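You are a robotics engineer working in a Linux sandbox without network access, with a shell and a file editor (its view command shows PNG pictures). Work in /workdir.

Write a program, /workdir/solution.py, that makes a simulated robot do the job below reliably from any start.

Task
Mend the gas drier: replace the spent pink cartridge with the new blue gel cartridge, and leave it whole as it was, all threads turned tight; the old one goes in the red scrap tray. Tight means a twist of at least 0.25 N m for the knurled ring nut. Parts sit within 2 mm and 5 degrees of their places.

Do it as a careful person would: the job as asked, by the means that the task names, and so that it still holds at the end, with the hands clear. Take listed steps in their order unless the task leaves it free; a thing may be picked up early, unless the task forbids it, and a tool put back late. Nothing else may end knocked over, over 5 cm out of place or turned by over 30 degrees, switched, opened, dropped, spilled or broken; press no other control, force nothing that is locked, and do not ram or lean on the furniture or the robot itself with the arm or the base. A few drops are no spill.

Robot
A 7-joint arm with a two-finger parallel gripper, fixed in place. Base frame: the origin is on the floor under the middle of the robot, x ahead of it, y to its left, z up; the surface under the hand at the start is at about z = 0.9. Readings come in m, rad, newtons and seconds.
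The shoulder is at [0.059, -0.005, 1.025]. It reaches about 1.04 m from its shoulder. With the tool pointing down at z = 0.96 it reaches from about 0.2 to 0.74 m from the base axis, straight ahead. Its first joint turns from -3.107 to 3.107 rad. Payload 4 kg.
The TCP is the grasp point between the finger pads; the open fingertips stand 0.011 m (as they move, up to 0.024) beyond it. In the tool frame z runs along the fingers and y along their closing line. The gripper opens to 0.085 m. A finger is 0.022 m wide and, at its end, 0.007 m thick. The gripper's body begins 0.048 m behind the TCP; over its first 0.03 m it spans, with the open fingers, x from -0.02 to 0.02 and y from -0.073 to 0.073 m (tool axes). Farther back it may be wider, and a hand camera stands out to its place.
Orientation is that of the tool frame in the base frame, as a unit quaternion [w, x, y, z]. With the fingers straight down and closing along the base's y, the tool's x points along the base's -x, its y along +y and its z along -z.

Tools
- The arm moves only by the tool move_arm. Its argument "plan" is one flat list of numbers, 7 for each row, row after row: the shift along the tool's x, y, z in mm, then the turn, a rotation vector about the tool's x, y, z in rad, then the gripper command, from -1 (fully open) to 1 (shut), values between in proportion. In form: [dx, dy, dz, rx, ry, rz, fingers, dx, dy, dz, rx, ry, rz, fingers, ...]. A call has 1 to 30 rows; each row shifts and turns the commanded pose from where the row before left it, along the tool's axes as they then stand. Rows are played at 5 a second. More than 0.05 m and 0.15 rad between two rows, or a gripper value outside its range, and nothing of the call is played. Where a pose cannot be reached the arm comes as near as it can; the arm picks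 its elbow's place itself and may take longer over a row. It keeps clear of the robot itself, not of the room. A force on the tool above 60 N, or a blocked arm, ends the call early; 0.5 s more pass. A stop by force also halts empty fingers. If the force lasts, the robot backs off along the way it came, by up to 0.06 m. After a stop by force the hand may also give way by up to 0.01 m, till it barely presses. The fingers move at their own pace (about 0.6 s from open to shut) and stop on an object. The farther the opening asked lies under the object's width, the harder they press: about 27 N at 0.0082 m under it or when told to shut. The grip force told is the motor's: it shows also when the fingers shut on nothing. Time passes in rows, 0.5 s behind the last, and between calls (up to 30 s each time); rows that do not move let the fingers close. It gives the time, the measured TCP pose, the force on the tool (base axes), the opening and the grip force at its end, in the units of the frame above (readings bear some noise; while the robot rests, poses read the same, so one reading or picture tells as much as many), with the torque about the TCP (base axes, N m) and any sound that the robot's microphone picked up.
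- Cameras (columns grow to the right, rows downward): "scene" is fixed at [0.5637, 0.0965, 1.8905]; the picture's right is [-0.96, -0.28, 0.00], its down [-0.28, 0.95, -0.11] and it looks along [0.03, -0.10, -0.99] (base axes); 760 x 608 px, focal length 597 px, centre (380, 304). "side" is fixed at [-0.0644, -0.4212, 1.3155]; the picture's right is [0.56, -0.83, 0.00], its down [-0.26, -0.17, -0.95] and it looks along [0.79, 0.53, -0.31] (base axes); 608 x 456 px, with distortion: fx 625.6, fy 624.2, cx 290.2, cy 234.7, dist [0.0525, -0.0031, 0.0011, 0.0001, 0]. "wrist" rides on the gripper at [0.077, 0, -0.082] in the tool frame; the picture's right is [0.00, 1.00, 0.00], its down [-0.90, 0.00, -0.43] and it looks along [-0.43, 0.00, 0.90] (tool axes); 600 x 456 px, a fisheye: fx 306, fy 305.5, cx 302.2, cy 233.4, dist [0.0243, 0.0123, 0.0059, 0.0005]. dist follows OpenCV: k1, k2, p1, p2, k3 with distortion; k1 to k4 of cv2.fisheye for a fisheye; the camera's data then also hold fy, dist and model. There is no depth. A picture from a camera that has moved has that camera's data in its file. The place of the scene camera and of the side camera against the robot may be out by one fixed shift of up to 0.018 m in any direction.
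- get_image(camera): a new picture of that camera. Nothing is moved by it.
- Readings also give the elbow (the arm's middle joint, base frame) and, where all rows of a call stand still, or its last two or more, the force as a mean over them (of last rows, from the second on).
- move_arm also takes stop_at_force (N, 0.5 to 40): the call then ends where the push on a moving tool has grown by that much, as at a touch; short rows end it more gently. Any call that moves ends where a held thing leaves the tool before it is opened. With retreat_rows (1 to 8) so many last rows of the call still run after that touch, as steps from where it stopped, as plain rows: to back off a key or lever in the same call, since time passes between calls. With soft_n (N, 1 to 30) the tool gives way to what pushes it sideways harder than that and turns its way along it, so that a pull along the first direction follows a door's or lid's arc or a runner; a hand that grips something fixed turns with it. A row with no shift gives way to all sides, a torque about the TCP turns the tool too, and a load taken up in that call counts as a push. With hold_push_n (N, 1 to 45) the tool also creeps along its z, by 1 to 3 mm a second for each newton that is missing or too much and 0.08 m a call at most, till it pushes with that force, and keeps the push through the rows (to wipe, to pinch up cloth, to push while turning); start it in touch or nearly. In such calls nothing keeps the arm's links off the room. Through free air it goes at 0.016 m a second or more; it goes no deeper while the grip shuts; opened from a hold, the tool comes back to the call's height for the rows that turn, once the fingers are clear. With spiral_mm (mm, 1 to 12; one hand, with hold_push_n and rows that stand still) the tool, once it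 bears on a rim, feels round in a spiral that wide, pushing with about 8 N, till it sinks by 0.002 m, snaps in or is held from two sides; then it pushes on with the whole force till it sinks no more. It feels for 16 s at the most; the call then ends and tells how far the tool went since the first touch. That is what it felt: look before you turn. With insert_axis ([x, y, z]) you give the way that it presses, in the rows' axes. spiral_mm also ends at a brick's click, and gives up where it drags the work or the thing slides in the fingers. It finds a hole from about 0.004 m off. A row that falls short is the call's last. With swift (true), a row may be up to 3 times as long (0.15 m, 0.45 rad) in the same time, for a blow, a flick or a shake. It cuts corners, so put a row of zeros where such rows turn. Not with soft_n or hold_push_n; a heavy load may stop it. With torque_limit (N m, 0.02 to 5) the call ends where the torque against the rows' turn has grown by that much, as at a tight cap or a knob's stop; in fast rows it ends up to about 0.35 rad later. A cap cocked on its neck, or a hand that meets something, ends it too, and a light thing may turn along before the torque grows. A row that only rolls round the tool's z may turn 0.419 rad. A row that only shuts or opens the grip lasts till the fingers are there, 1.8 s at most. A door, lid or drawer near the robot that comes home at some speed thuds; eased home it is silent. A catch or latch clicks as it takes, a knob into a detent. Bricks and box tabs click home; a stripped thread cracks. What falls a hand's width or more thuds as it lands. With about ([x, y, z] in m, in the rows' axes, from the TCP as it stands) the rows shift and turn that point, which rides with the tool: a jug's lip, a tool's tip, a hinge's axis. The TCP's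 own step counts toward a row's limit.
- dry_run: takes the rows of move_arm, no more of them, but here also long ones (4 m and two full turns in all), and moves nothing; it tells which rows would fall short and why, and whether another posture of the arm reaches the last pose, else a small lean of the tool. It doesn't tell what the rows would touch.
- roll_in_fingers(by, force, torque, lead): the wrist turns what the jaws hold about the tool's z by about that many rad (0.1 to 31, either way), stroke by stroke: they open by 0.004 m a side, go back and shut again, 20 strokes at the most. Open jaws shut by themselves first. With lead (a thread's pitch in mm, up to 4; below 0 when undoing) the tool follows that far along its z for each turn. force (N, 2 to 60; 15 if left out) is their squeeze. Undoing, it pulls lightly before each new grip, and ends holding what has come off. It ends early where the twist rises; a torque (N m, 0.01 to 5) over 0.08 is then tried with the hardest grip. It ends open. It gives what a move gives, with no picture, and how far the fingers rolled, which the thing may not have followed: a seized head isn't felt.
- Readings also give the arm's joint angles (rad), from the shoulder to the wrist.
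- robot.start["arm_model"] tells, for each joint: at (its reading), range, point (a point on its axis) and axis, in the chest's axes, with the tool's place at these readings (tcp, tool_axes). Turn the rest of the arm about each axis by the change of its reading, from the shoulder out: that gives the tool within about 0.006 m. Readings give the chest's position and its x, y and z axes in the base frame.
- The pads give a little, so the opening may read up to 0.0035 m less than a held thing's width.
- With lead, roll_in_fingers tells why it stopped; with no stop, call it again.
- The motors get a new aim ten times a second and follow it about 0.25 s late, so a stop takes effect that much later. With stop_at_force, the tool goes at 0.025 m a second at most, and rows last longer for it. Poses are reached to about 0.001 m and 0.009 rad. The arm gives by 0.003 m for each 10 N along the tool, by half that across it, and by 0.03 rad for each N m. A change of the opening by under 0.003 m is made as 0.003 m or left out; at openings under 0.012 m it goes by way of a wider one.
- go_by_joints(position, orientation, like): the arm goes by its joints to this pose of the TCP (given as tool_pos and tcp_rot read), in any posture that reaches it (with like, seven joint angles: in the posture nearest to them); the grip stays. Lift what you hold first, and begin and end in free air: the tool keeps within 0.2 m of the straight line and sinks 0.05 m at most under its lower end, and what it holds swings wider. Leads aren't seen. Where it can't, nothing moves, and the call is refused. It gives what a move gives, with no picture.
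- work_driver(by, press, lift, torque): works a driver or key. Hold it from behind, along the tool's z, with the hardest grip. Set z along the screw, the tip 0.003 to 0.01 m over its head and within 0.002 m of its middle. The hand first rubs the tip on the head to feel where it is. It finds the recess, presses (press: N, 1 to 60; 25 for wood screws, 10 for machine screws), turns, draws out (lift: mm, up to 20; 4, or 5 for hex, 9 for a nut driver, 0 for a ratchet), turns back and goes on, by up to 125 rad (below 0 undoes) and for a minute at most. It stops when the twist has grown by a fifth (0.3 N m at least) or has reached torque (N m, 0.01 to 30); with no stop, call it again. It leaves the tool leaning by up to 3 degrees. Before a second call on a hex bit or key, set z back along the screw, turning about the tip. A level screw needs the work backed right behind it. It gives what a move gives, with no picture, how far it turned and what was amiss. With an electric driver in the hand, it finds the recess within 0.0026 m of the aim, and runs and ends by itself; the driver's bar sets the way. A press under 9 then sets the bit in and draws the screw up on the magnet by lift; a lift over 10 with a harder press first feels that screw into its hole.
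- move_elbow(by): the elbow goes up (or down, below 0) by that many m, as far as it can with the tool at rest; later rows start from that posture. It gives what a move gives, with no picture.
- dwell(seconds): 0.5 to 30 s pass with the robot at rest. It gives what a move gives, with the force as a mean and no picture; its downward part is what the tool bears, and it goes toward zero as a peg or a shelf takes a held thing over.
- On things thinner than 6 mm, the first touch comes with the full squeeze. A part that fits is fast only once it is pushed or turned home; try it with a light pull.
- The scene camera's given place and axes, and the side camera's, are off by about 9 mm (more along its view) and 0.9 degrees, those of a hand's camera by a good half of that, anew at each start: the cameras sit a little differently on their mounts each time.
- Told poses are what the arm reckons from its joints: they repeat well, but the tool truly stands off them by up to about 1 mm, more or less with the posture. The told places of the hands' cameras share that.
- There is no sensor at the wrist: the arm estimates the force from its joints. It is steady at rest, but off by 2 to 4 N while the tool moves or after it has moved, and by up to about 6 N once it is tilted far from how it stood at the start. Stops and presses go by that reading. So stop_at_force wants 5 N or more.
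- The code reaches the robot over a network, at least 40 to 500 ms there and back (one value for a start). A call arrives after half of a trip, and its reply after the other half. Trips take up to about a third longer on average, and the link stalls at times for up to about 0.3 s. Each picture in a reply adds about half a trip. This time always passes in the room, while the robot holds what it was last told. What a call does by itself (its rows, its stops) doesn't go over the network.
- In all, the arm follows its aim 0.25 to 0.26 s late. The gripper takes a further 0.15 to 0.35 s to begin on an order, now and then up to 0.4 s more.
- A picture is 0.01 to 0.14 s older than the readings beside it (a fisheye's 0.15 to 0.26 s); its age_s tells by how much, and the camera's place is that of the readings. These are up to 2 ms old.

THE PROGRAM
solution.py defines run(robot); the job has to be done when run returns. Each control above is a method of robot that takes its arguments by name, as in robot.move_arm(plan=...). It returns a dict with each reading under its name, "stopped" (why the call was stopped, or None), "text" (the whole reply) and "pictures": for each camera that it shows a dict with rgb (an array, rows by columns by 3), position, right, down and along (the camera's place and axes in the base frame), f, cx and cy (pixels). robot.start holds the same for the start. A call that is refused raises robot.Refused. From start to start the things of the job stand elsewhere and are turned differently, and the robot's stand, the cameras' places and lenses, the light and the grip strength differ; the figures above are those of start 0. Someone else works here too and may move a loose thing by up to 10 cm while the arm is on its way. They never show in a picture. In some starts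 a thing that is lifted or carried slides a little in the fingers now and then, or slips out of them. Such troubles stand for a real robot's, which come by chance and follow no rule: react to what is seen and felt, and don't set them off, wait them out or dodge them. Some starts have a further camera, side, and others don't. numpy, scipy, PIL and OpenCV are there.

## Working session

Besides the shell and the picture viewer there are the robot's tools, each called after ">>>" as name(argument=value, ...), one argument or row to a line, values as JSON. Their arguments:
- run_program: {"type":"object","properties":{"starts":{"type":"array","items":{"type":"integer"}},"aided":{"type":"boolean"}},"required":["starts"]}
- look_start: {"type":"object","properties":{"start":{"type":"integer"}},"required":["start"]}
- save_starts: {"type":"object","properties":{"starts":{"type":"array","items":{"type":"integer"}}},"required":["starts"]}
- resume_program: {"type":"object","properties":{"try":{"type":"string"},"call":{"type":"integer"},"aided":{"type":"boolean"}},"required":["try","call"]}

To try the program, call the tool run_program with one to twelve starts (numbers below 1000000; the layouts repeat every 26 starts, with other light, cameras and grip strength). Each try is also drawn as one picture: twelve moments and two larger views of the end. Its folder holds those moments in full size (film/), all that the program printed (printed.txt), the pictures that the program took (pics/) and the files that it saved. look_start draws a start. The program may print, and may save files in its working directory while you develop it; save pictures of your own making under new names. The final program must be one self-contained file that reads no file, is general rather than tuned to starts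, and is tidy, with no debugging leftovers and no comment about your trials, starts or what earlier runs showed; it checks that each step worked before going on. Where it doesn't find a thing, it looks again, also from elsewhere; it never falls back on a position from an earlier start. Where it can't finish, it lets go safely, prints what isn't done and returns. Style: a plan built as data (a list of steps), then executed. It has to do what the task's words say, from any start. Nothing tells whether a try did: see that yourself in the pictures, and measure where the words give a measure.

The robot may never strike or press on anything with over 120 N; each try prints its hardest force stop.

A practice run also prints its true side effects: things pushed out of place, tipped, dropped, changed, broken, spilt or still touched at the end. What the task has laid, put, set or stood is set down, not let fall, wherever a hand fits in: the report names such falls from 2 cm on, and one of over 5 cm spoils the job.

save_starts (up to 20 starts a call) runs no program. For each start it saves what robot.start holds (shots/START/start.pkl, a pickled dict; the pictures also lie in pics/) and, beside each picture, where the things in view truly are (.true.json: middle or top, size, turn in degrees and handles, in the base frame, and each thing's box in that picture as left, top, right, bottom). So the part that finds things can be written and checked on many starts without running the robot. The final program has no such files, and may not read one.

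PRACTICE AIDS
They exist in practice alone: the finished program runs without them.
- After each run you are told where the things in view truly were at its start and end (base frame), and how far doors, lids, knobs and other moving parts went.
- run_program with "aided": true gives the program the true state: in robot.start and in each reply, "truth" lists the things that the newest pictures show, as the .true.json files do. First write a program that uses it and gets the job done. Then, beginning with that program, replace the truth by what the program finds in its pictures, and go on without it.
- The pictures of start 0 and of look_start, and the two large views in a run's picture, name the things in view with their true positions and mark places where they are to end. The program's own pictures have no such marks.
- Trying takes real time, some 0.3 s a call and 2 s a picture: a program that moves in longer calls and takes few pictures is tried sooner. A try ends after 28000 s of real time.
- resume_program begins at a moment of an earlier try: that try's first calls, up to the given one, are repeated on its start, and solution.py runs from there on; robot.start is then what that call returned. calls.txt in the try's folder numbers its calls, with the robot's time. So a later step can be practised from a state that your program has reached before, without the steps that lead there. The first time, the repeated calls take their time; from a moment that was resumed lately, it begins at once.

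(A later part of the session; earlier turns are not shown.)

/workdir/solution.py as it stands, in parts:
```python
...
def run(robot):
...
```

View /workdir/v/m.png

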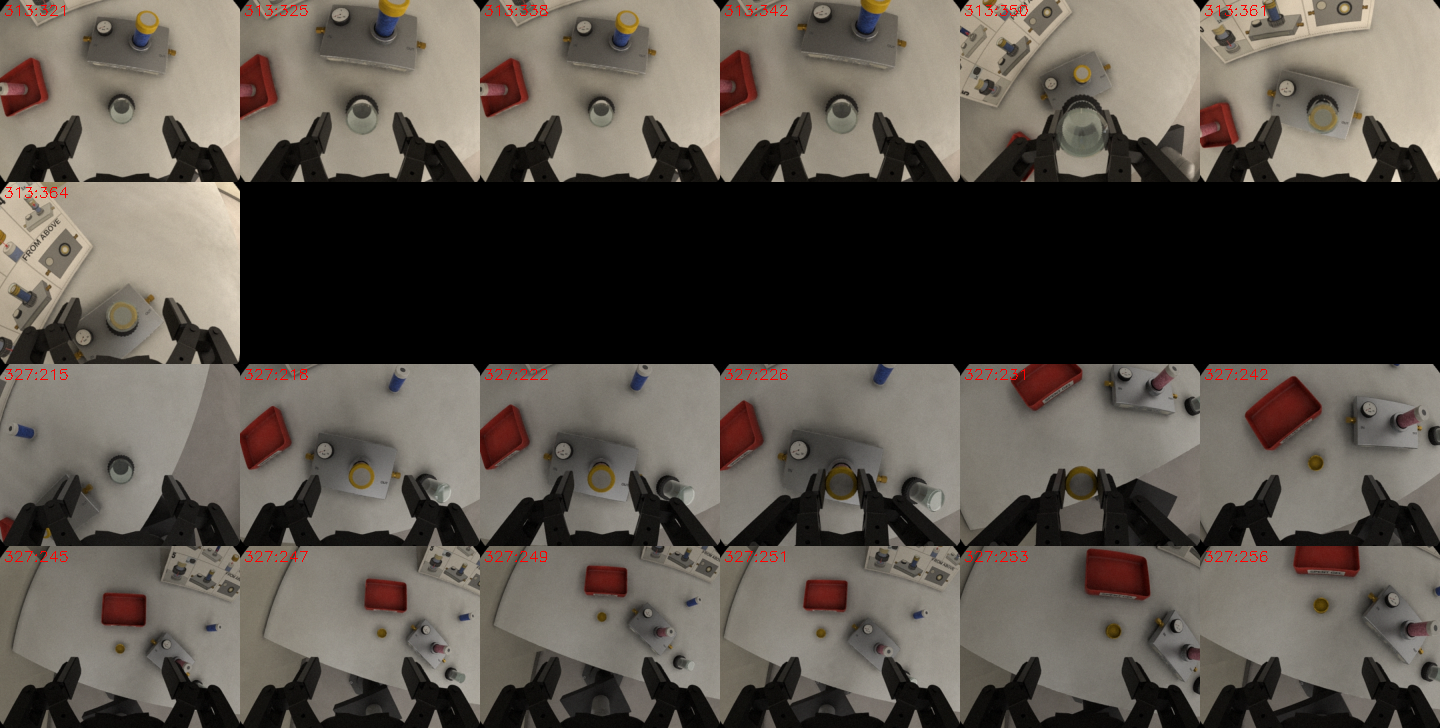

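>>> run_program(
  starts=[216,217,218,219,220,221,222,223,224,225,226,227],
)

```text
start 216: the program ran to its end; ended at 969 s after 560 calls; force stops 0; side effects: none; picture: runs/043_start216/film.png
truly, at the start (base frame, m): gas drier base middle [0.534, -0.142, 0.926], turned -89.0 degrees; blue gel cartridge middle [0.641, -0.313, 0.942], turned 171.0 degrees; dust cap middle [0.535, -0.162, 1.02], turned -89.0 degrees; guard bell middle [0.535, -0.162, 0.993], turned -89.0 degrees; knurled ring nut middle [0.535, -0.162, 0.948], turned -89.0 degrees; spent pink cartridge middle [0.535, -0.162, 0.978], turned -89.0 degrees; scrap top [0.729, -0.036, 0.904], turned -89.0 degrees
truly, at the end (base frame, m): gas drier base middle [0.535, -0.142, 0.926], turned -89.0 degrees; blue gel cartridge middle [0.535, -0.162, 0.978], turned -180.0 degrees; dust cap middle [0.535, -0.162, 1.02], turned -89.0 degrees; guard bell middle [0.535, -0.162, 0.993], turned -134.0 degrees; knurled ring nut middle [0.535, -0.162, 0.948], turned -15.0 degrees; spent pink cartridge middle [0.729, -0.036, 0.946], turned -74.0 degrees; scrap top [0.729, -0.036, 0.904], turned -89.0 degrees; red scrap tray middle [0.729, -0.036, 0.917], turned -89.0 degrees; leaflet middle [0.906, -0.21, 1.033], turned -90.0 degrees
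Done: look over the table
Done: undo the ring nut
Done: take off the bell and the nut
Done: take off the dust cap
Done: put the spent cartridge in the scrap tray
new cartridge: the arm fell short of its aim
Done: put the new cartridge in the drier
Done: put the dust cap back
Done: put the bell and the nut back
ring nut: 3.16 turns on, twist 0.86 N m
Done: turn the ring nut tight
Done: take the hand away

start 217: the program ran to its end; ended at 944 s after 511 calls; force stops 0; side effects: none; picture: runs/043_start217/film.png
truly, at the start (base frame, m): gas drier base middle [0.534, -0.109, 0.926], turned -87.0 degrees; blue gel cartridge middle [0.567, -0.312, 0.942], turned 130.0 degrees; dust cap middle [0.535, -0.129, 1.02], turned -87.0 degrees; guard bell middle [0.535, -0.129, 0.993], turned -87.0 degrees; knurled ring nut middle [0.535, -0.129, 0.948], turned -87.0 degrees; spent pink cartridge middle [0.535, -0.129, 0.978], turned -87.0 degrees; scrap top [0.57, 0.136, 0.904], turned -65.0 degrees
truly, at the end (base frame, m): gas drier base middle [0.534, -0.109, 0.926], turned -87.0 degrees; blue gel cartridge middle [0.535, -0.128, 0.978], turned 146.0 degrees; dust cap middle [0.535, -0.129, 1.02], turned -88.0 degrees; guard bell middle [0.535, -0.129, 0.993], turned 177.0 degrees; knurled ring nut middle [0.535, -0.129, 0.948], turned -58.0 degrees; spent pink cartridge middle [0.571, 0.136, 0.946], turned -77.0 degrees; red scrap tray middle [0.57, 0.136, 0.917], turned -65.0 degrees
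Done: look over the table
Done: undo the ring nut
Done: take off the bell and the nut
Done: take off the dust cap
Done: put the spent cartridge in the scrap tray
Done: put the new cartridge in the drier
Done: put the dust cap back
Done: put the bell and the nut back
ring nut: 3.16 turns on, twist 0.71 N m
Done: turn the ring nut tight
Done: take the hand away

start 218: the program ran to its end; ended at 947 s after 540 calls; force stops 0; side effects: none; picture: runs/043_start218/film.png
truly, at the start (base frame, m): gas drier base middle [0.534, -0.191, 0.926], turned -43.0 degrees; blue gel cartridge middle [0.652, -0.346, 0.942], turned 88.0 degrees; dust cap middle [0.548, -0.204, 1.02], turned -43.0 degrees; guard bell middle [0.548, -0.204, 0.993], turned -43.0 degrees; knurled ring nut middle [0.548, -0.204, 0.948], turned -43.0 degrees; spent pink cartridge middle [0.548, -0.204, 0.978], turned -43.0 degrees; scrap top [0.624, 0.082, 0.904], turned -103.0 degrees; red scrap tray middle [0.624, 0.082, 0.917], turned -103.0 degrees
truly, at the end (base frame, m): gas drier base middle [0.535, -0.188, 0.926], turned -41.0 degrees; blue gel cartridge middle [0.55, -0.201, 0.978], turned 97.0 degrees; dust cap middle [0.55, -0.201, 1.02], turned -35.0 degrees; guard bell middle [0.55, -0.202, 0.993], turned -82.0 degrees; knurled ring nut middle [0.55, -0.201, 0.948], turned 24.0 degrees; spent pink cartridge middle [0.624, 0.083, 0.946], turned -17.0 degrees; leaflet middle [0.865, -0.121, 1.033], turned -84.0 degrees; red scrap tray middle [0.624, 0.082, 0.917], turned -103.0 degrees
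Done: look over the table
Done: undo the ring nut
Done: take off the bell and the nut
Done: take off the dust cap
Done: put the spent cartridge in the scrap tray
Done: put the new cartridge in the drier
Done: put the dust cap back
Done: put the bell and the nut back
ring nut: 2.99 turns on, twist 0.62 N m
Done: turn the ring nut tight
Done: take the hand away

start 219: the program ran to its end; ended at 917 s after 535 calls; force stops 0; side effects: none; picture: runs/043_start219/film.png
truly, at the start (base frame, m): gas drier base middle [0.597, -0.262, 0.926], turned -122.0 degrees; blue gel cartridge middle [0.695, -0.431, 0.942], turned 97.0 degrees; dust cap middle [0.586, -0.279, 1.02], turned -122.0 degrees; guard bell middle [0.586, -0.279, 0.993], turned -122.0 degrees; knurled ring nut middle [0.586, -0.279, 0.948], turned -122.0 degrees; spent pink cartridge middle [0.586, -0.279, 0.978], turned -122.0 degrees; scrap top [0.621, 0.098, 0.904], turned -97.0 degrees
truly, at the end (base frame, m): gas drier base middle [0.598, -0.259, 0.926], turned -123.0 degrees; blue gel cartridge middle [0.588, -0.276, 0.978], turned 83.0 degrees; dust cap middle [0.588, -0.276, 1.02], turned -131.0 degrees; guard bell middle [0.587, -0.277, 0.993], turned -158.0 degrees; knurled ring nut middle [0.587, -0.276, 0.948], turned -49.0 degrees; spent pink cartridge middle [0.621, 0.099, 0.946], turned -95.0 degrees; scrap top [0.621, 0.098, 0.904], turned -97.0 degrees; leaflet middle [0.93, -0.19, 1.033], turned -99.0 degrees; red scrap tray middle [0.621, 0.098, 0.917], turned -97.0 degrees
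Done: look over the table
Done: undo the ring nut
Done: take off the bell and the nut
Done: take off the dust cap
Done: put the spent cartridge in the scrap tray
Done: put the new cartridge in the drier
Done: put the dust cap back
Done: put the bell and the nut back
ring nut: 3.00 turns on, twist 0.88 N m
Done: turn the ring nut tight
Done: take the hand away

start 220: the program ran to its end; ended at 1095 s after 534 calls; force stops 0; side effects: none; picture: runs/043_start220/film.png
truly, at the start (base frame, m): gas drier base middle [0.503, -0.378, 0.926], turned -161.0 degrees; blue gel cartridge middle [0.381, -0.56, 0.942], turned 58.0 degrees; dust cap middle [0.484, -0.384, 1.02], turned -161.0 degrees; guard bell middle [0.484, -0.384, 0.993], turned -161.0 degrees; knurled ring nut middle [0.484, -0.384, 0.948], turned -161.0 degrees; spent pink cartridge middle [0.484, -0.384, 0.978], turned -161.0 degrees; scrap top [0.674, -0.205, 0.904], turned -108.0 degrees; red scrap tray middle [0.674, -0.205, 0.917], turned -108.0 degrees
truly, at the end (base frame, m): gas drier base middle [0.504, -0.376, 0.926], turned -162.0 degrees; blue gel cartridge middle [0.485, -0.382, 0.978], turned 78.0 degrees; dust cap middle [0.485, -0.382, 1.02], turned -162.0 degrees; guard bell middle [0.485, -0.383, 0.993], turned 158.0 degrees; knurled ring nut middle [0.485, -0.382, 0.948], turned -103.0 degrees; spent pink cartridge middle [0.674, -0.206, 0.946], turned -138.0 degrees; scrap top [0.674, -0.205, 0.904], turned -108.0 degrees; red scrap tray middle [0.674, -0.205, 0.917], turned -108.0 degrees; leaflet middle [0.766, -0.681, 1.033], turned -119.0 degrees
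Done: look over the table
Done: undo the ring nut
Done: take off the bell and the nut
Done: take off the dust cap
Done: put the spent cartridge in the scrap tray
Done: put the new cartridge in the drier
Done: put the dust cap back
Done: put the bell and the nut back
ring nut: 3.02 turns on, twist 0.66 N m
Done: turn the ring nut tight
Done: take the hand away

start 221: the program ran to its end; ended at 978 s after 534 calls; force stops 0; side effects: none; picture: runs/043_start221/film.png
truly, at the start (base frame, m): gas drier base middle [0.581, -0.145, 0.926], turned -92.0 degrees; blue gel cartridge middle [0.563, -0.341, 0.942], turned -126.0 degrees; dust cap middle [0.581, -0.165, 1.02], turned -92.0 degrees; guard bell middle [0.581, -0.165, 0.993], turned -92.0 degrees; knurled ring nut middle [0.581, -0.165, 0.948], turned -92.0 degrees; spent pink cartridge middle [0.581, -0.165, 0.978], turned -92.0 degrees; scrap top [0.546, 0.12, 0.904], turned -83.0 degrees
truly, at the end (base frame, m): gas drier base middle [0.583, -0.144, 0.926], turned -91.0 degrees; blue gel cartridge middle [0.582, -0.164, 0.978], turned -109.0 degrees; dust cap middle [0.582, -0.165, 1.02], turned -92.0 degrees; guard bell middle [0.582, -0.165, 0.993], turned -132.0 degrees; knurled ring nut middle [0.582, -0.164, 0.948], turned -8.0 degrees; spent pink cartridge middle [0.547, 0.12, 0.946], turned -86.0 degrees; scrap top [0.547, 0.12, 0.904], turned -83.0 degrees; red scrap tray middle [0.547, 0.12, 0.917], turned -83.0 degrees
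Done: look over the table
Done: undo the ring nut
Done: take off the bell and the nut
Done: take off the dust cap
Done: put the spent cartridge in the scrap tray
Done: put the new cartridge in the drier
Done: put the dust cap back
Done: put the bell and the nut back
ring nut: 3.05 turns on, twist 0.89 N m
Done: turn the ring nut tight
Done: take the hand away

start 222: the program ran to its end; ended at 974 s after 560 calls; force stops 0; side effects: none; picture: runs/043_start222/film.png
truly, at the start (base frame, m): gas drier base middle [0.611, -0.123, 0.926], turned -19.0 degrees; blue gel cartridge middle [0.71, -0.337, 0.942], turned 22.0 degrees; dust cap middle [0.63, -0.13, 1.02], turned -19.0 degrees; guard bell middle [0.63, -0.13, 0.993], turned -19.0 degrees; knurled ring nut middle [0.63, -0.13, 0.948], turned -19.0 degrees; spent pink cartridge middle [0.63, -0.13, 0.978], turned -19.0 degrees; scrap top [0.658, 0.142, 0.904], turned -58.0 degrees; red scrap tray middle [0.658, 0.142, 0.917], turned -58.0 degrees
truly, at the end (base frame, m): gas drier base middle [0.611, -0.123, 0.926], turned -19.0 degrees; blue gel cartridge middle [0.63, -0.13, 0.978], turned 37.0 degrees; dust cap middle [0.63, -0.13, 1.02], turned -21.0 degrees; guard bell middle [0.63, -0.13, 0.993], turned -24.0 degrees; knurled ring nut middle [0.63, -0.129, 0.948], turned 82.0 degrees; spent pink cartridge middle [0.659, 0.141, 0.946], turned 8.0 degrees; leaflet middle [0.934, -0.147, 1.033], turned -79.0 degrees; red scrap tray middle [0.658, 0.142, 0.917], turned -58.0 degrees
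Done: look over the table
Done: undo the ring nut
Done: take off the bell and the nut
Done: take off the dust cap
Done: put the spent cartridge in the scrap tray
Done: put the new cartridge in the drier
Done: put the dust cap back
Done: put the bell and the nut back
ring nut: 3.18 turns on, twist 0.63 N m
Done: turn the ring nut tight
Done: take the hand away

start 223: the program ran to its end; ended at 913 s after 532 calls; force stops 0; side effects: none; picture: runs/043_start223/film.png
truly, at the start (base frame, m): gas drier base middle [0.324, -0.358, 0.926], turned -158.0 degrees; blue gel cartridge middle [0.349, -0.583, 0.942], turned 98.0 degrees; dust cap middle [0.305, -0.366, 1.02], turned -158.0 degrees; guard bell middle [0.305, -0.366, 0.993], turned -158.0 degrees; knurled ring nut middle [0.305, -0.366, 0.948], turned -158.0 degrees; spent pink cartridge middle [0.305, -0.366, 0.978], turned -158.0 degrees; scrap top [0.574, -0.275, 0.904], turned -119.0 degrees; red scrap tray middle [0.574, -0.275, 0.917], turned -119.0 degrees
truly, at the end (base frame, m): gas drier base middle [0.324, -0.357, 0.926], turned -159.0 degrees; blue gel cartridge middle [0.305, -0.365, 0.978], turned 80.0 degrees; dust cap middle [0.305, -0.365, 1.02], turned 176.0 degrees; guard bell middle [0.305, -0.365, 0.993], turned -58.0 degrees; knurled ring nut middle [0.305, -0.365, 0.948], turned 54.0 degrees; spent pink cartridge middle [0.575, -0.276, 0.946], turned -120.0 degrees; scrap top [0.574, -0.275, 0.904], turned -119.0 degrees; red scrap tray middle [0.574, -0.275, 0.917], turned -119.0 degrees
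Done: look over the table
Done: undo the ring nut
Done: take off the bell and the nut
Done: take off the dust cap
Done: put the spent cartridge in the scrap tray
Done: put the new cartridge in the drier
Done: put the dust cap back
Done: put the bell and the nut back
ring nut: 3.12 turns on, twist 0.60 N m
Done: turn the ring nut tight
Done: take the hand away

start 224: the program ran to its end; ended at 1034 s after 594 calls; force stops 0; side effects: none; picture: runs/043_start224/film.png
truly, at the start (base frame, m): gas drier base middle [0.671, -0.162, 0.926], turned -80.0 degrees; blue gel cartridge middle [0.477, -0.125, 0.942], turned -73.0 degrees; dust cap middle [0.674, -0.181, 1.02], turned -80.0 degrees; guard bell middle [0.674, -0.181, 0.993], turned -80.0 degrees; knurled ring nut middle [0.674, -0.181, 0.948], turned -80.0 degrees; spent pink cartridge middle [0.674, -0.181, 0.978], turned -80.0 degrees; scrap top [0.56, 0.096, 0.904], turned -63.0 degrees; red scrap tray middle [0.56, 0.096, 0.917], turned -63.0 degrees
truly, at the end (base frame, m): gas drier base middle [0.671, -0.161, 0.926], turned -80.0 degrees; blue gel cartridge middle [0.675, -0.18, 0.978], turned -43.0 degrees; dust cap middle [0.675, -0.18, 1.02], turned -73.0 degrees; guard bell middle [0.675, -0.181, 0.993], turned -94.0 degrees; knurled ring nut middle [0.675, -0.18, 0.948], turned -1.0 degrees; spent pink cartridge middle [0.56, 0.097, 0.946], turned -72.0 degrees; scrap top [0.56, 0.096, 0.904], turned -63.0 degrees; leaflet middle [0.907, -0.261, 1.033], turned -79.0 degrees; red scrap tray middle [0.56, 0.096, 0.917], turned -63.0 degrees
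Done: look over the table
Done: undo the ring nut
Done: take off the bell and the nut
dust cap: it slipped out of the fingers
Done: take off the dust cap
Done: put the spent cartridge in the scrap tray
Done: put the new cartridge in the drier
Done: put the dust cap back
Done: put the bell and the nut back
ring nut: 3.07 turns on, twist 0.68 N m
Done: turn the ring nut tight
Done: take the hand away

start 225: the program ran to its end; ended at 995 s after 533 calls; force stops 0; side effects: none; picture: runs/043_start225/film.png
truly, at the start (base frame, m): gas drier base middle [0.598, -0.111, 0.926], turned -95.0 degrees; blue gel cartridge middle [0.5, -0.279, 0.942], turned -34.0 degrees; dust cap middle [0.596, -0.131, 1.02], turned -95.0 degrees; guard bell middle [0.596, -0.131, 0.993], turned -95.0 degrees; knurled ring nut middle [0.596, -0.131, 0.948], turned -95.0 degrees; spent pink cartridge middle [0.596, -0.131, 0.978], turned -95.0 degrees; scrap top [0.77, 0.137, 0.904], turned -110.0 degrees
truly, at the end (base frame, m): gas drier base middle [0.598, -0.109, 0.926], turned -96.0 degrees; blue gel cartridge middle [0.596, -0.129, 0.978], turned 4.0 degrees; dust cap middle [0.596, -0.129, 1.02], turned -95.0 degrees; guard bell middle [0.596, -0.13, 0.993], turned -111.0 degrees; knurled ring nut middle [0.596, -0.129, 0.948], turned -27.0 degrees; spent pink cartridge middle [0.771, 0.137, 0.946], turned -71.0 degrees; scrap top [0.77, 0.137, 0.904], turned -110.0 degrees; leaflet middle [0.891, -0.229, 1.033], turned -99.0 degrees; red scrap tray middle [0.77, 0.137, 0.917], turned -110.0 degrees
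Done: look over the table
Done: undo the ring nut
Done: take off the bell and the nut
Done: take off the dust cap
Done: put the spent cartridge in the scrap tray
Done: put the new cartridge in the drier
Done: put the dust cap back
Done: put the bell and the nut back
ring nut: 3.02 turns on, twist 0.81 N m
Done: turn the ring nut tight
Done: take the hand away

start 226: the program ran to its end; ended at 1055 s after 523 calls; force stops 0; side effects: none; picture: runs/043_start226/film.png
truly, at the start (base frame, m): gas drier base middle [0.508, 0.042, 0.926], turned -115.0 degrees; blue gel cartridge middle [0.812, 0.012, 0.942], turned -146.0 degrees; dust cap middle [0.499, 0.024, 1.02], turned -115.0 degrees; guard bell middle [0.499, 0.024, 0.993], turned -115.0 degrees; knurled ring nut middle [0.499, 0.024, 0.948], turned -115.0 degrees; spent pink cartridge middle [0.499, 0.024, 0.978], turned -115.0 degrees; scrap top [0.581, 0.316, 0.904], turned -112.0 degrees
truly, at the end (base frame, m): gas drier base middle [0.508, 0.043, 0.926], turned -116.0 degrees; blue gel cartridge middle [0.499, 0.025, 0.978], turned -174.0 degrees; dust cap middle [0.5, 0.025, 1.02], turned -141.0 degrees; guard bell middle [0.499, 0.024, 0.993], turned -134.0 degrees; knurled ring nut middle [0.499, 0.024, 0.948], turned -29.0 degrees; spent pink cartridge middle [0.581, 0.316, 0.946], turned -77.0 degrees; scrap top [0.581, 0.316, 0.904], turned -112.0 degrees; red scrap tray middle [0.581, 0.316, 0.917], turned -112.0 degrees
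Done: look over the table
Done: undo the ring nut
Done: take off the bell and the nut
Done: take off the dust cap
Done: put the spent cartridge in the scrap tray
Done: put the new cartridge in the drier
Done: put the dust cap back
Done: put the bell and the nut back
ring nut: 3.04 turns on, twist 0.60 N m
Done: turn the ring nut tight
Done: take the hand away

start 227: the program ran to its end; ended at 895 s after 507 calls; force stops 0; side effects: none; picture: runs/043_start227/film.png
truly, at the start (base frame, m): gas drier base middle [0.51, 0.296, 0.926], turned 24.0 degrees; blue gel cartridge middle [0.726, 0.177, 0.942], turned 62.0 degrees; dust cap middle [0.529, 0.304, 1.02], turned 24.0 degrees; guard bell middle [0.529, 0.304, 0.993], turned 24.0 degrees; knurled ring nut middle [0.529, 0.304, 0.948], turned 24.0 degrees; spent pink cartridge middle [0.529, 0.304, 0.978], turned 24.0 degrees; scrap top [0.577, 0.563, 0.904], turned -20.0 degrees
truly, at the end (base frame, m): gas drier base middle [0.509, 0.298, 0.926], turned 25.0 degrees; blue gel cartridge middle [0.527, 0.307, 0.978], turned 82.0 degrees; dust cap middle [0.527, 0.307, 1.02], turned 24.0 degrees; guard bell middle [0.527, 0.307, 0.993], turned -16.0 degrees; knurled ring nut middle [0.527, 0.307, 0.948], turned 85.0 degrees; spent pink cartridge middle [0.578, 0.563, 0.946], turned 59.0 degrees; scrap top [0.577, 0.563, 0.904], turned -20.0 degrees; red scrap tray middle [0.577, 0.563, 0.917], turned -20.0 degrees
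Done: look over the table
Done: undo the ring nut
Done: take off the bell and the nut
Done: take off the dust cap
Done: put the spent cartridge in the scrap tray
Done: put the new cartridge in the drier
Done: put the dust cap back
Done: put the bell and the nut back
ring nut: 3.00 turns on, twist 0.93 N m
Done: turn the ring nut tight
Done: take the hand away
```

```bash
cd /workdir; python - <<'EOF'
import cv2,glob,numpy as np,os
T=[]
for s in range(216,228):
    f=sorted(glob.glob(f'runs/043_start{s}/pics/*_wrist.png'))[-1]
    im=cv2.resize(cv2.imread(f),None,fx=.55,fy=.55,interpolation=cv2.INTER_AREA); cv2.putText(im,str(s),(3,18),0,.6,(0,0,255),2); T.append(im)
cv2.imwrite('v/end.png',np.vstack([np.hstack(T[i:i+4]) for i in range(0,12,4)]))
def sheet(run,lo,hi):
    fs=[f for f in sorted(glob.glob(f'runs/{run}/pics/*_wrist.png')) if lo<=int(os.path.basename(f)[:3])<=hi]
    print(run,[os.path.basename(f)[:3] for f in fs])
    T=[]
    for f in fs[:12]:
        im=cv2.resize(cv2.imread(f),None,fx=.4,fy=.4,interpolation=cv2.INTER_AREA); cv2.putText(im,run[-3:]+':'+os.path.basename(f)[:3],(3,15),0,.5,(0,0,255),1); T.append(im)
    while len(T)%6: T.append(T[0]*0)
    return np.vstack([np.hstack(T[i:i+6]) for i in range(0,len(T),6)])
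cv2.imwrite('v/m.png',np.vstack([sheet('043_start216',255,330),sheet('043_start224',215,300)]))
EOF
sed -n 262,300p runs/043_start216/calls.txt | tr '\n' ';'; cmp solution.py runs/043_start227/solution.py && echo same; grep -n -i -E "truth|open\(|pickle|start [0-9]|trial|debug|harness" solution.py
```

```text
043_start216 ['263', '272', '276', '281', '285', '297', '299', '303', '308', '312', '323', '326', '330']
043_start224 ['216', '224', '235', '237', '241', '246', '250', '261', '265', '270', '274', '287', '289', '293', '298']
262 485.0 s move_arm;263 487.1 s move_arm;264 487.2 s get_image;265 490.2 s move_arm;266 492.5 s move_arm;267 494.9 s move_arm;268 495.0 s get_image;269 497.0 s move_arm;270 499.2 s move_arm;271 500.5 s move_arm;272 501.9 s move_arm;273 505.1 s move_arm;274 506.0 s move_arm;275 507.6 s move_arm;276 508.9 s move_arm;277 509.8 s move_elbow;278 511.4 s move_arm;279 511.6 s get_image;280 514.5 s move_arm;281 514.6 s get_image;282 516.0 s move_arm;283 517.2 s move_arm;284 520.3 s move_arm;285 520.4 s get_image;286 521.8 s move_arm;287 525.6 s move_arm;288 527.5 s move_arm;289 530.4 s move_arm;290 533.1 s move_arm;291 536.7 s move_arm;292 536.8 s get_image;293 538.8 s move_arm;294 541.4 s move_arm;295 547.9 s move_arm;296 554.7 s move_arm;297 555.9 s move_arm;298 557.6 s move_arm;299 558.8 s move_arm;300 559.6 s move_elbow;same
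```

View /workdir/v/end.png

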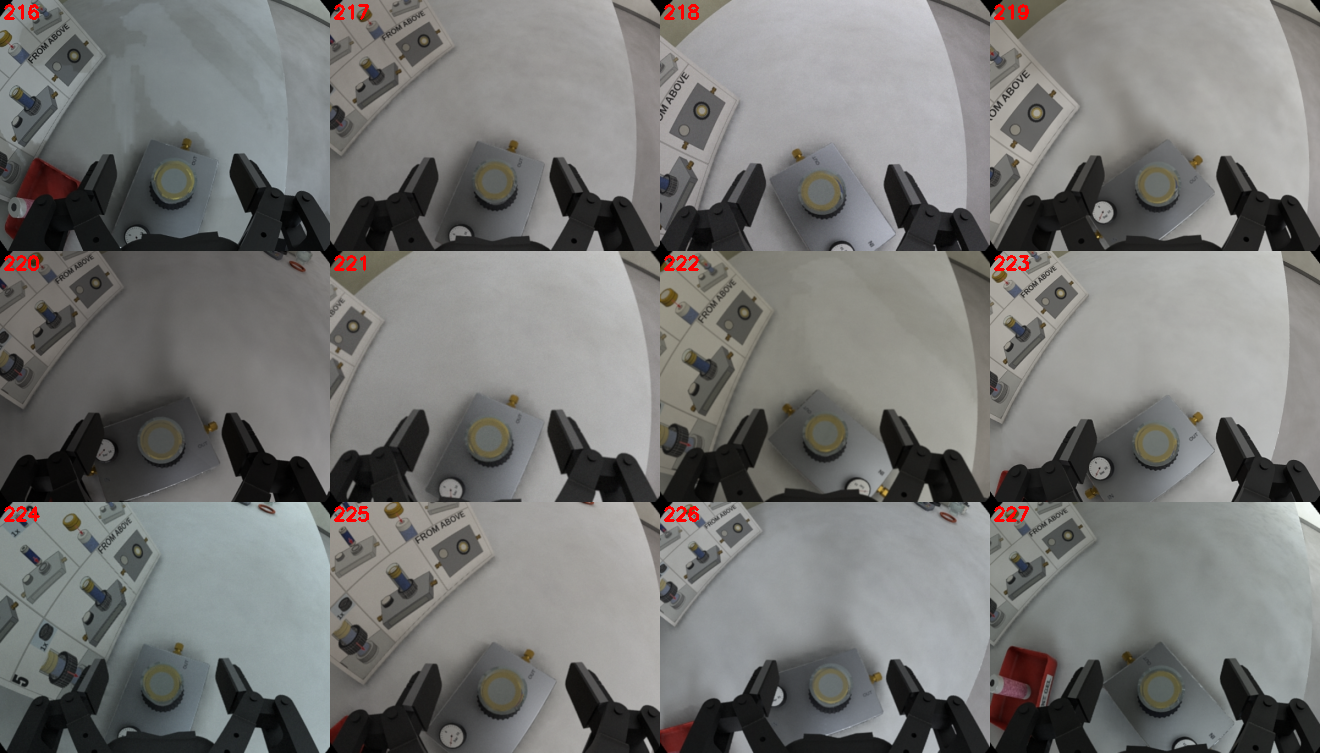

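View /workdir/v/m.png

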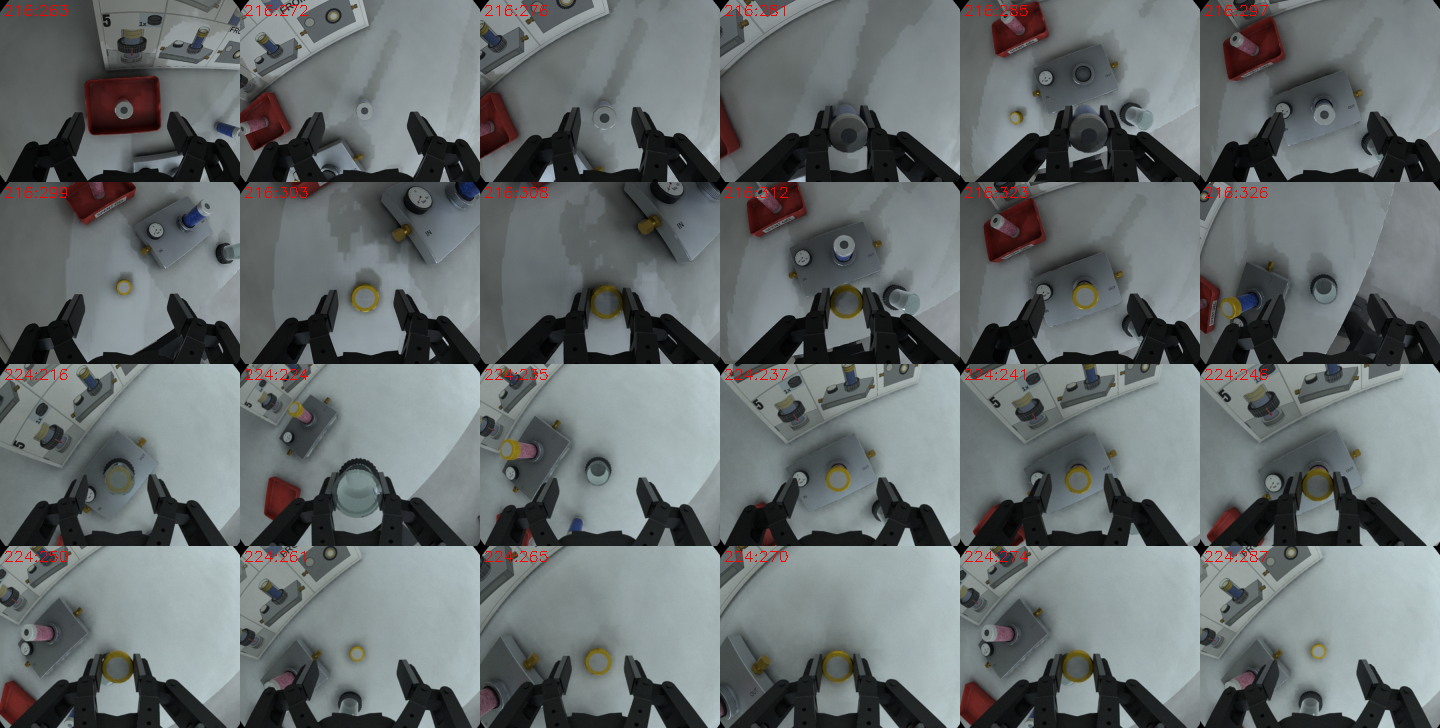

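>>> run_program(
  starts=[229,230,231,233,236,238,239,241],
)

```text
start 229: the program ran to its end; ended at 929 s after 508 calls; force stops 0; side effects: none; picture: runs/044_start229/film.png
truly, at the start (base frame, m): gas drier base middle [0.639, -0.078, 0.926], turned -146.0 degrees; blue gel cartridge middle [0.721, -0.366, 0.942], turned -27.0 degrees; dust cap middle [0.623, -0.089, 1.02], turned -146.0 degrees; guard bell middle [0.623, -0.089, 0.993], turned -146.0 degrees; knurled ring nut middle [0.623, -0.089, 0.948], turned -146.0 degrees; spent pink cartridge middle [0.623, -0.089, 0.978], turned -146.0 degrees; scrap top [0.557, 0.159, 0.904], turned -58.0 degrees; red scrap tray middle [0.557, 0.159, 0.917], turned -58.0 degrees
truly, at the end (base frame, m): gas drier base middle [0.639, -0.077, 0.926], turned -148.0 degrees; blue gel cartridge middle [0.623, -0.088, 0.978], turned -25.0 degrees; dust cap middle [0.623, -0.088, 1.02], turned -157.0 degrees; guard bell middle [0.623, -0.088, 0.993], turned -172.0 degrees; knurled ring nut middle [0.622, -0.088, 0.948], turned -87.0 degrees; spent pink cartridge middle [0.558, 0.159, 0.946], turned -139.0 degrees; red scrap tray middle [0.557, 0.159, 0.917], turned -58.0 degrees
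Done: look over the table
Done: undo the ring nut
Done: take off the bell and the nut
Done: take off the dust cap
Done: put the spent cartridge in the scrap tray
Done: put the new cartridge in the drier
Done: put the dust cap back
Done: put the bell and the nut back
ring nut: 3.07 turns on, twist 1.12 N m
Done: turn the ring nut tight
Done: take the hand away

start 230: the program ran to its end; ended at 894 s after 517 calls; force stops 0; side effects: none; picture: runs/044_start230/film.png
truly, at the start (base frame, m): gas drier base middle [0.588, -0.056, 0.926], turned -92.0 degrees; blue gel cartridge middle [0.732, 0.077, 0.942], turned -40.0 degrees; dust cap middle [0.587, -0.076, 1.02], turned -92.0 degrees; guard bell middle [0.587, -0.076, 0.993], turned -92.0 degrees; knurled ring nut middle [0.587, -0.076, 0.948], turned -92.0 degrees; spent pink cartridge middle [0.587, -0.076, 0.978], turned -92.0 degrees; scrap top [0.601, 0.198, 0.904], turned -123.0 degrees
truly, at the end (base frame, m): gas drier base middle [0.588, -0.055, 0.926], turned -92.0 degrees; blue gel cartridge middle [0.587, -0.075, 0.978], turned -55.0 degrees; dust cap middle [0.587, -0.075, 1.02], turned -93.0 degrees; guard bell middle [0.587, -0.076, 0.993], turned -53.0 degrees; knurled ring nut middle [0.587, -0.075, 0.948], turned 54.0 degrees; spent pink cartridge middle [0.601, 0.198, 0.946], turned -69.0 degrees; scrap top [0.601, 0.198, 0.904], turned -123.0 degrees; red scrap tray middle [0.601, 0.198, 0.917], turned -123.0 degrees; leaflet middle [0.992, -0.15, 1.033], turned -92.0 degrees
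Done: look over the table
Done: undo the ring nut
Done: take off the bell and the nut
Done: take off the dust cap
Done: put the spent cartridge in the scrap tray
Done: put the new cartridge in the drier
Done: put the dust cap back
Done: put the bell and the nut back
ring nut: 3.05 turns on, twist 0.74 N m
Done: turn the ring nut tight
Done: take the hand away

start 231: the program ran to its end; ended at 1126 s after 545 calls; force stops 0; side effects: none; picture: runs/044_start231/film.png
truly, at the start (base frame, m): gas drier base middle [0.63, -0.024, 0.926], turned -119.0 degrees; blue gel cartridge middle [0.585, -0.194, 0.942], turned -82.0 degrees; dust cap middle [0.621, -0.042, 1.02], turned -119.0 degrees; guard bell middle [0.621, -0.042, 0.993], turned -119.0 degrees; knurled ring nut middle [0.621, -0.042, 0.948], turned -119.0 degrees; spent pink cartridge middle [0.621, -0.042, 0.978], turned -119.0 degrees; scrap top [0.693, 0.22, 0.904], turned -108.0 degrees
truly, at the end (base frame, m): gas drier base middle [0.63, -0.024, 0.926], turned -119.0 degrees; blue gel cartridge middle [0.621, -0.041, 0.978], turned -51.0 degrees; dust cap middle [0.621, -0.041, 1.02], turned -130.0 degrees; guard bell middle [0.621, -0.042, 0.993], turned 117.0 degrees; knurled ring nut middle [0.621, -0.041, 0.948], turned -133.0 degrees; spent pink cartridge middle [0.694, 0.219, 0.946], turned -99.0 degrees; scrap top [0.693, 0.22, 0.904], turned -108.0 degrees; red scrap tray middle [0.693, 0.22, 0.917], turned -108.0 degrees; leaflet middle [0.989, 0.002, 1.033], turned -72.0 degrees
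Done: look over the table
Done: undo the ring nut
Done: take off the bell and the nut
Done: take off the dust cap
Done: put the spent cartridge in the scrap tray
Done: put the new cartridge in the drier
Done: put the dust cap back
Done: put the bell and the nut back
ring nut: 3.11 turns on, twist 0.69 N m
Done: turn the ring nut tight
Done: take the hand away

start 233: the program ran to its end; ended at 952 s after 522 calls; force stops 0; side effects: none; picture: runs/044_start233/film.png
truly, at the start (base frame, m): gas drier base middle [0.558, -0.099, 0.926], turned -16.0 degrees; blue gel cartridge middle [0.631, -0.309, 0.942], turned 53.0 degrees; dust cap middle [0.577, -0.104, 1.02], turned -16.0 degrees; guard bell middle [0.577, -0.104, 0.993], turned -16.0 degrees; knurled ring nut middle [0.577, -0.104, 0.948], turned -16.0 degrees; spent pink cartridge middle [0.577, -0.104, 0.978], turned -16.0 degrees; scrap top [0.685, 0.206, 0.904], turned -98.0 degrees
truly, at the end (base frame, m): gas drier base middle [0.558, -0.097, 0.926], turned -16.0 degrees; blue gel cartridge middle [0.578, -0.102, 0.978], turned 70.0 degrees; dust cap middle [0.578, -0.102, 1.02], turned -17.0 degrees; guard bell middle [0.578, -0.102, 0.993], turned -62.0 degrees; knurled ring nut middle [0.577, -0.102, 0.948], turned 37.0 degrees; spent pink cartridge middle [0.684, 0.207, 0.946], turned 13.0 degrees; scrap top [0.685, 0.206, 0.904], turned -98.0 degrees; leaflet middle [0.929, -0.099, 1.033], turned -80.0 degrees; red scrap tray middle [0.685, 0.206, 0.917], turned -98.0 degrees
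Done: look over the table
Done: undo the ring nut
Done: take off the bell and the nut
Done: take off the dust cap
Done: put the spent cartridge in the scrap tray
Done: put the new cartridge in the drier
Done: put the dust cap back
Done: put the bell and the nut back
ring nut: 3.03 turns on, twist 0.86 N m
Done: turn the ring nut tight
Done: take the hand away

start 236: the program ran to its end; ended at 931 s after 509 calls; force stops 0; side effects: none; picture: runs/044_start236/film.png
truly, at the start (base frame, m): gas drier base middle [0.527, -0.083, 0.926], turned -107.0 degrees; blue gel cartridge middle [0.681, -0.169, 0.942], turned -141.0 degrees; dust cap middle [0.521, -0.102, 1.02], turned -107.0 degrees; guard bell middle [0.521, -0.102, 0.993], turned -107.0 degrees; knurled ring nut middle [0.521, -0.102, 0.948], turned -107.0 degrees; spent pink cartridge middle [0.521, -0.102, 0.978], turned -107.0 degrees; scrap top [0.692, 0.147, 0.904], turned -85.0 degrees; red scrap tray middle [0.692, 0.147, 0.917], turned -85.0 degrees
truly, at the end (base frame, m): gas drier base middle [0.526, -0.081, 0.926], turned -108.0 degrees; blue gel cartridge middle [0.52, -0.1, 0.978], turned -139.0 degrees; dust cap middle [0.52, -0.1, 1.02], turned -111.0 degrees; guard bell middle [0.52, -0.1, 0.993], turned -88.0 degrees; knurled ring nut middle [0.52, -0.1, 0.948], turned 51.0 degrees; spent pink cartridge middle [0.692, 0.147, 0.946], turned -87.0 degrees; scrap top [0.692, 0.147, 0.904], turned -85.0 degrees; red scrap tray middle [0.692, 0.147, 0.917], turned -85.0 degrees
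Done: look over the table
Done: undo the ring nut
Done: take off the bell and the nut
Done: take off the dust cap
Done: put the spent cartridge in the scrap tray
Done: put the new cartridge in the drier
Done: put the dust cap back
Done: put the bell and the nut back
ring nut: 3.04 turns on, twist 0.62 N m
Done: turn the ring nut tight
Done: take the hand away

start 238: the program ran to its end; ended at 990 s after 504 calls; force stops 0; side effects: none; picture: runs/044_start238/film.png
truly, at the start (base frame, m): gas drier base middle [0.612, 0.0, 0.926], turned -25.0 degrees; blue gel cartridge middle [0.686, -0.282, 0.942], turned -51.0 degrees; dust cap middle [0.63, -0.008, 1.02], turned -25.0 degrees; guard bell middle [0.63, -0.008, 0.993], turned -25.0 degrees; knurled ring nut middle [0.63, -0.008, 0.948], turned -25.0 degrees; spent pink cartridge middle [0.63, -0.008, 0.978], turned -25.0 degrees; scrap top [0.784, 0.267, 0.904], turned -110.0 degrees
truly, at the end (base frame, m): gas drier base middle [0.612, 0.002, 0.926], turned -26.0 degrees; blue gel cartridge middle [0.63, -0.007, 0.978], turned -28.0 degrees; dust cap middle [0.63, -0.007, 1.02], turned -28.0 degrees; guard bell middle [0.631, -0.007, 0.993], turned -12.0 degrees; knurled ring nut middle [0.63, -0.007, 0.948], turned 83.0 degrees; spent pink cartridge middle [0.784, 0.267, 0.946], turned 15.0 degrees; scrap top [0.784, 0.267, 0.904], turned -110.0 degrees; red scrap tray middle [0.784, 0.267, 0.917], turned -110.0 degrees; leaflet middle [1.002, -0.094, 1.033], turned -106.0 degrees
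Done: look over the table
Done: undo the ring nut
Done: take off the bell and the nut
Done: take off the dust cap
Done: put the spent cartridge in the scrap tray
Done: put the new cartridge in the drier
Done: put the dust cap back
Done: put the bell and the nut back
ring nut: 3.08 turns on, twist 0.92 N m
Done: turn the ring nut tight
Done: take the hand away

start 239: the program ran to its end; ended at 939 s after 513 calls; force stops 0; side effects: none; picture: runs/044_start239/film.png
truly, at the start (base frame, m): gas drier base middle [0.461, 0.063, 0.926], turned -61.0 degrees; blue gel cartridge middle [0.642, -0.111, 0.942], turned 39.0 degrees; dust cap middle [0.471, 0.046, 1.02], turned -61.0 degrees; guard bell middle [0.471, 0.046, 0.993], turned -61.0 degrees; knurled ring nut middle [0.471, 0.046, 0.948], turned -61.0 degrees; spent pink cartridge middle [0.471, 0.046, 0.978], turned -61.0 degrees; scrap top [0.683, 0.239, 0.904], turned -84.0 degrees
truly, at the end (base frame, m): gas drier base middle [0.461, 0.063, 0.926], turned -61.0 degrees; blue gel cartridge middle [0.47, 0.046, 0.978], turned 21.0 degrees; dust cap middle [0.47, 0.046, 1.02], turned -89.0 degrees; guard bell middle [0.47, 0.046, 0.993], turned 4.0 degrees; knurled ring nut middle [0.47, 0.046, 0.948], turned 122.0 degrees; spent pink cartridge middle [0.684, 0.238, 0.946], turned -36.0 degrees; scrap top [0.683, 0.239, 0.904], turned -84.0 degrees; red scrap tray middle [0.683, 0.239, 0.917], turned -84.0 degrees; leaflet middle [0.866, 0.087, 1.033], turned -90.0 degrees
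Done: look over the table
Done: undo the ring nut
Done: take off the bell and the nut
Done: take off the dust cap
Done: put the spent cartridge in the scrap tray
Done: put the new cartridge in the drier
Done: put the dust cap back
Done: put the bell and the nut back
ring nut: 3.17 turns on, twist 0.83 N m
Done: turn the ring nut tight
Done: take the hand away

start 241: the program ran to its end; ended at 1035 s after 520 calls; force stops 0; side effects: none; picture: runs/044_start241/film.png
truly, at the start (base frame, m): gas drier base middle [0.619, 0.246, 0.926], turned -67.0 degrees; blue gel cartridge middle [0.694, 0.05, 0.942], turned 132.0 degrees; dust cap middle [0.627, 0.228, 1.02], turned -67.0 degrees; guard bell middle [0.627, 0.228, 0.993], turned -67.0 degrees; knurled ring nut middle [0.627, 0.228, 0.948], turned -67.0 degrees; spent pink cartridge middle [0.627, 0.228, 0.978], turned -67.0 degrees; scrap top [0.462, 0.534, 0.904], turned -50.0 degrees; red scrap tray middle [0.462, 0.534, 0.917], turned -50.0 degrees
truly, at the end (base frame, m): gas drier base middle [0.617, 0.248, 0.926], turned -68.0 degrees; blue gel cartridge middle [0.625, 0.23, 0.978], turned 149.0 degrees; dust cap middle [0.625, 0.23, 1.02], turned -67.0 degrees; guard bell middle [0.626, 0.229, 0.993], turned -38.0 degrees; knurled ring nut middle [0.625, 0.23, 0.948], turned 57.0 degrees; spent pink cartridge middle [0.461, 0.534, 0.946], turned -36.0 degrees; red scrap tray middle [0.462, 0.534, 0.917], turned -50.0 degrees; leaflet middle [0.912, 0.514, 1.033], turned -56.0 degrees
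Done: look over the table
Done: undo the ring nut
Done: take off the bell and the nut
Done: take off the dust cap
Done: put the spent cartridge in the scrap tray
Done: put the new cartridge in the drier
Done: put the dust cap back
Done: put the bell and the nut back
ring nut: 3.01 turns on, twist 0.79 N m
Done: turn the ring nut tight
Done: take the hand away
```

```bash
cd /workdir; cmp solution.py runs/044_start241/solution.py && cmp solution.py runs/042_start206/solution.py && echo "same file as in all 30 tries"; ls -d runs/04[234]_* | wc -l; grep -h "twist" runs/04[234]_*/printed.txt | sed 's/.*twist //' | sort -n | sed -n '1p;$p'; grep -v -E "^Done|turns on" runs/04[234]_*/printed.txt
```

```text
same file as in all 30 tries
30
0.55 N m
1.12 N m
runs/042_start313/printed.txt:bell with nut: the arm was stopped (stopped in row 5: the held thing left the tool; the commanded pose is now the measured one)
runs/042_start327/printed.txt:dust cap: it slipped out of the fingers
runs/043_start216/printed.txt:new cartridge: the arm fell short of its aim
runs/043_start224/printed.txt:dust cap: it slipped out of the fingers
```

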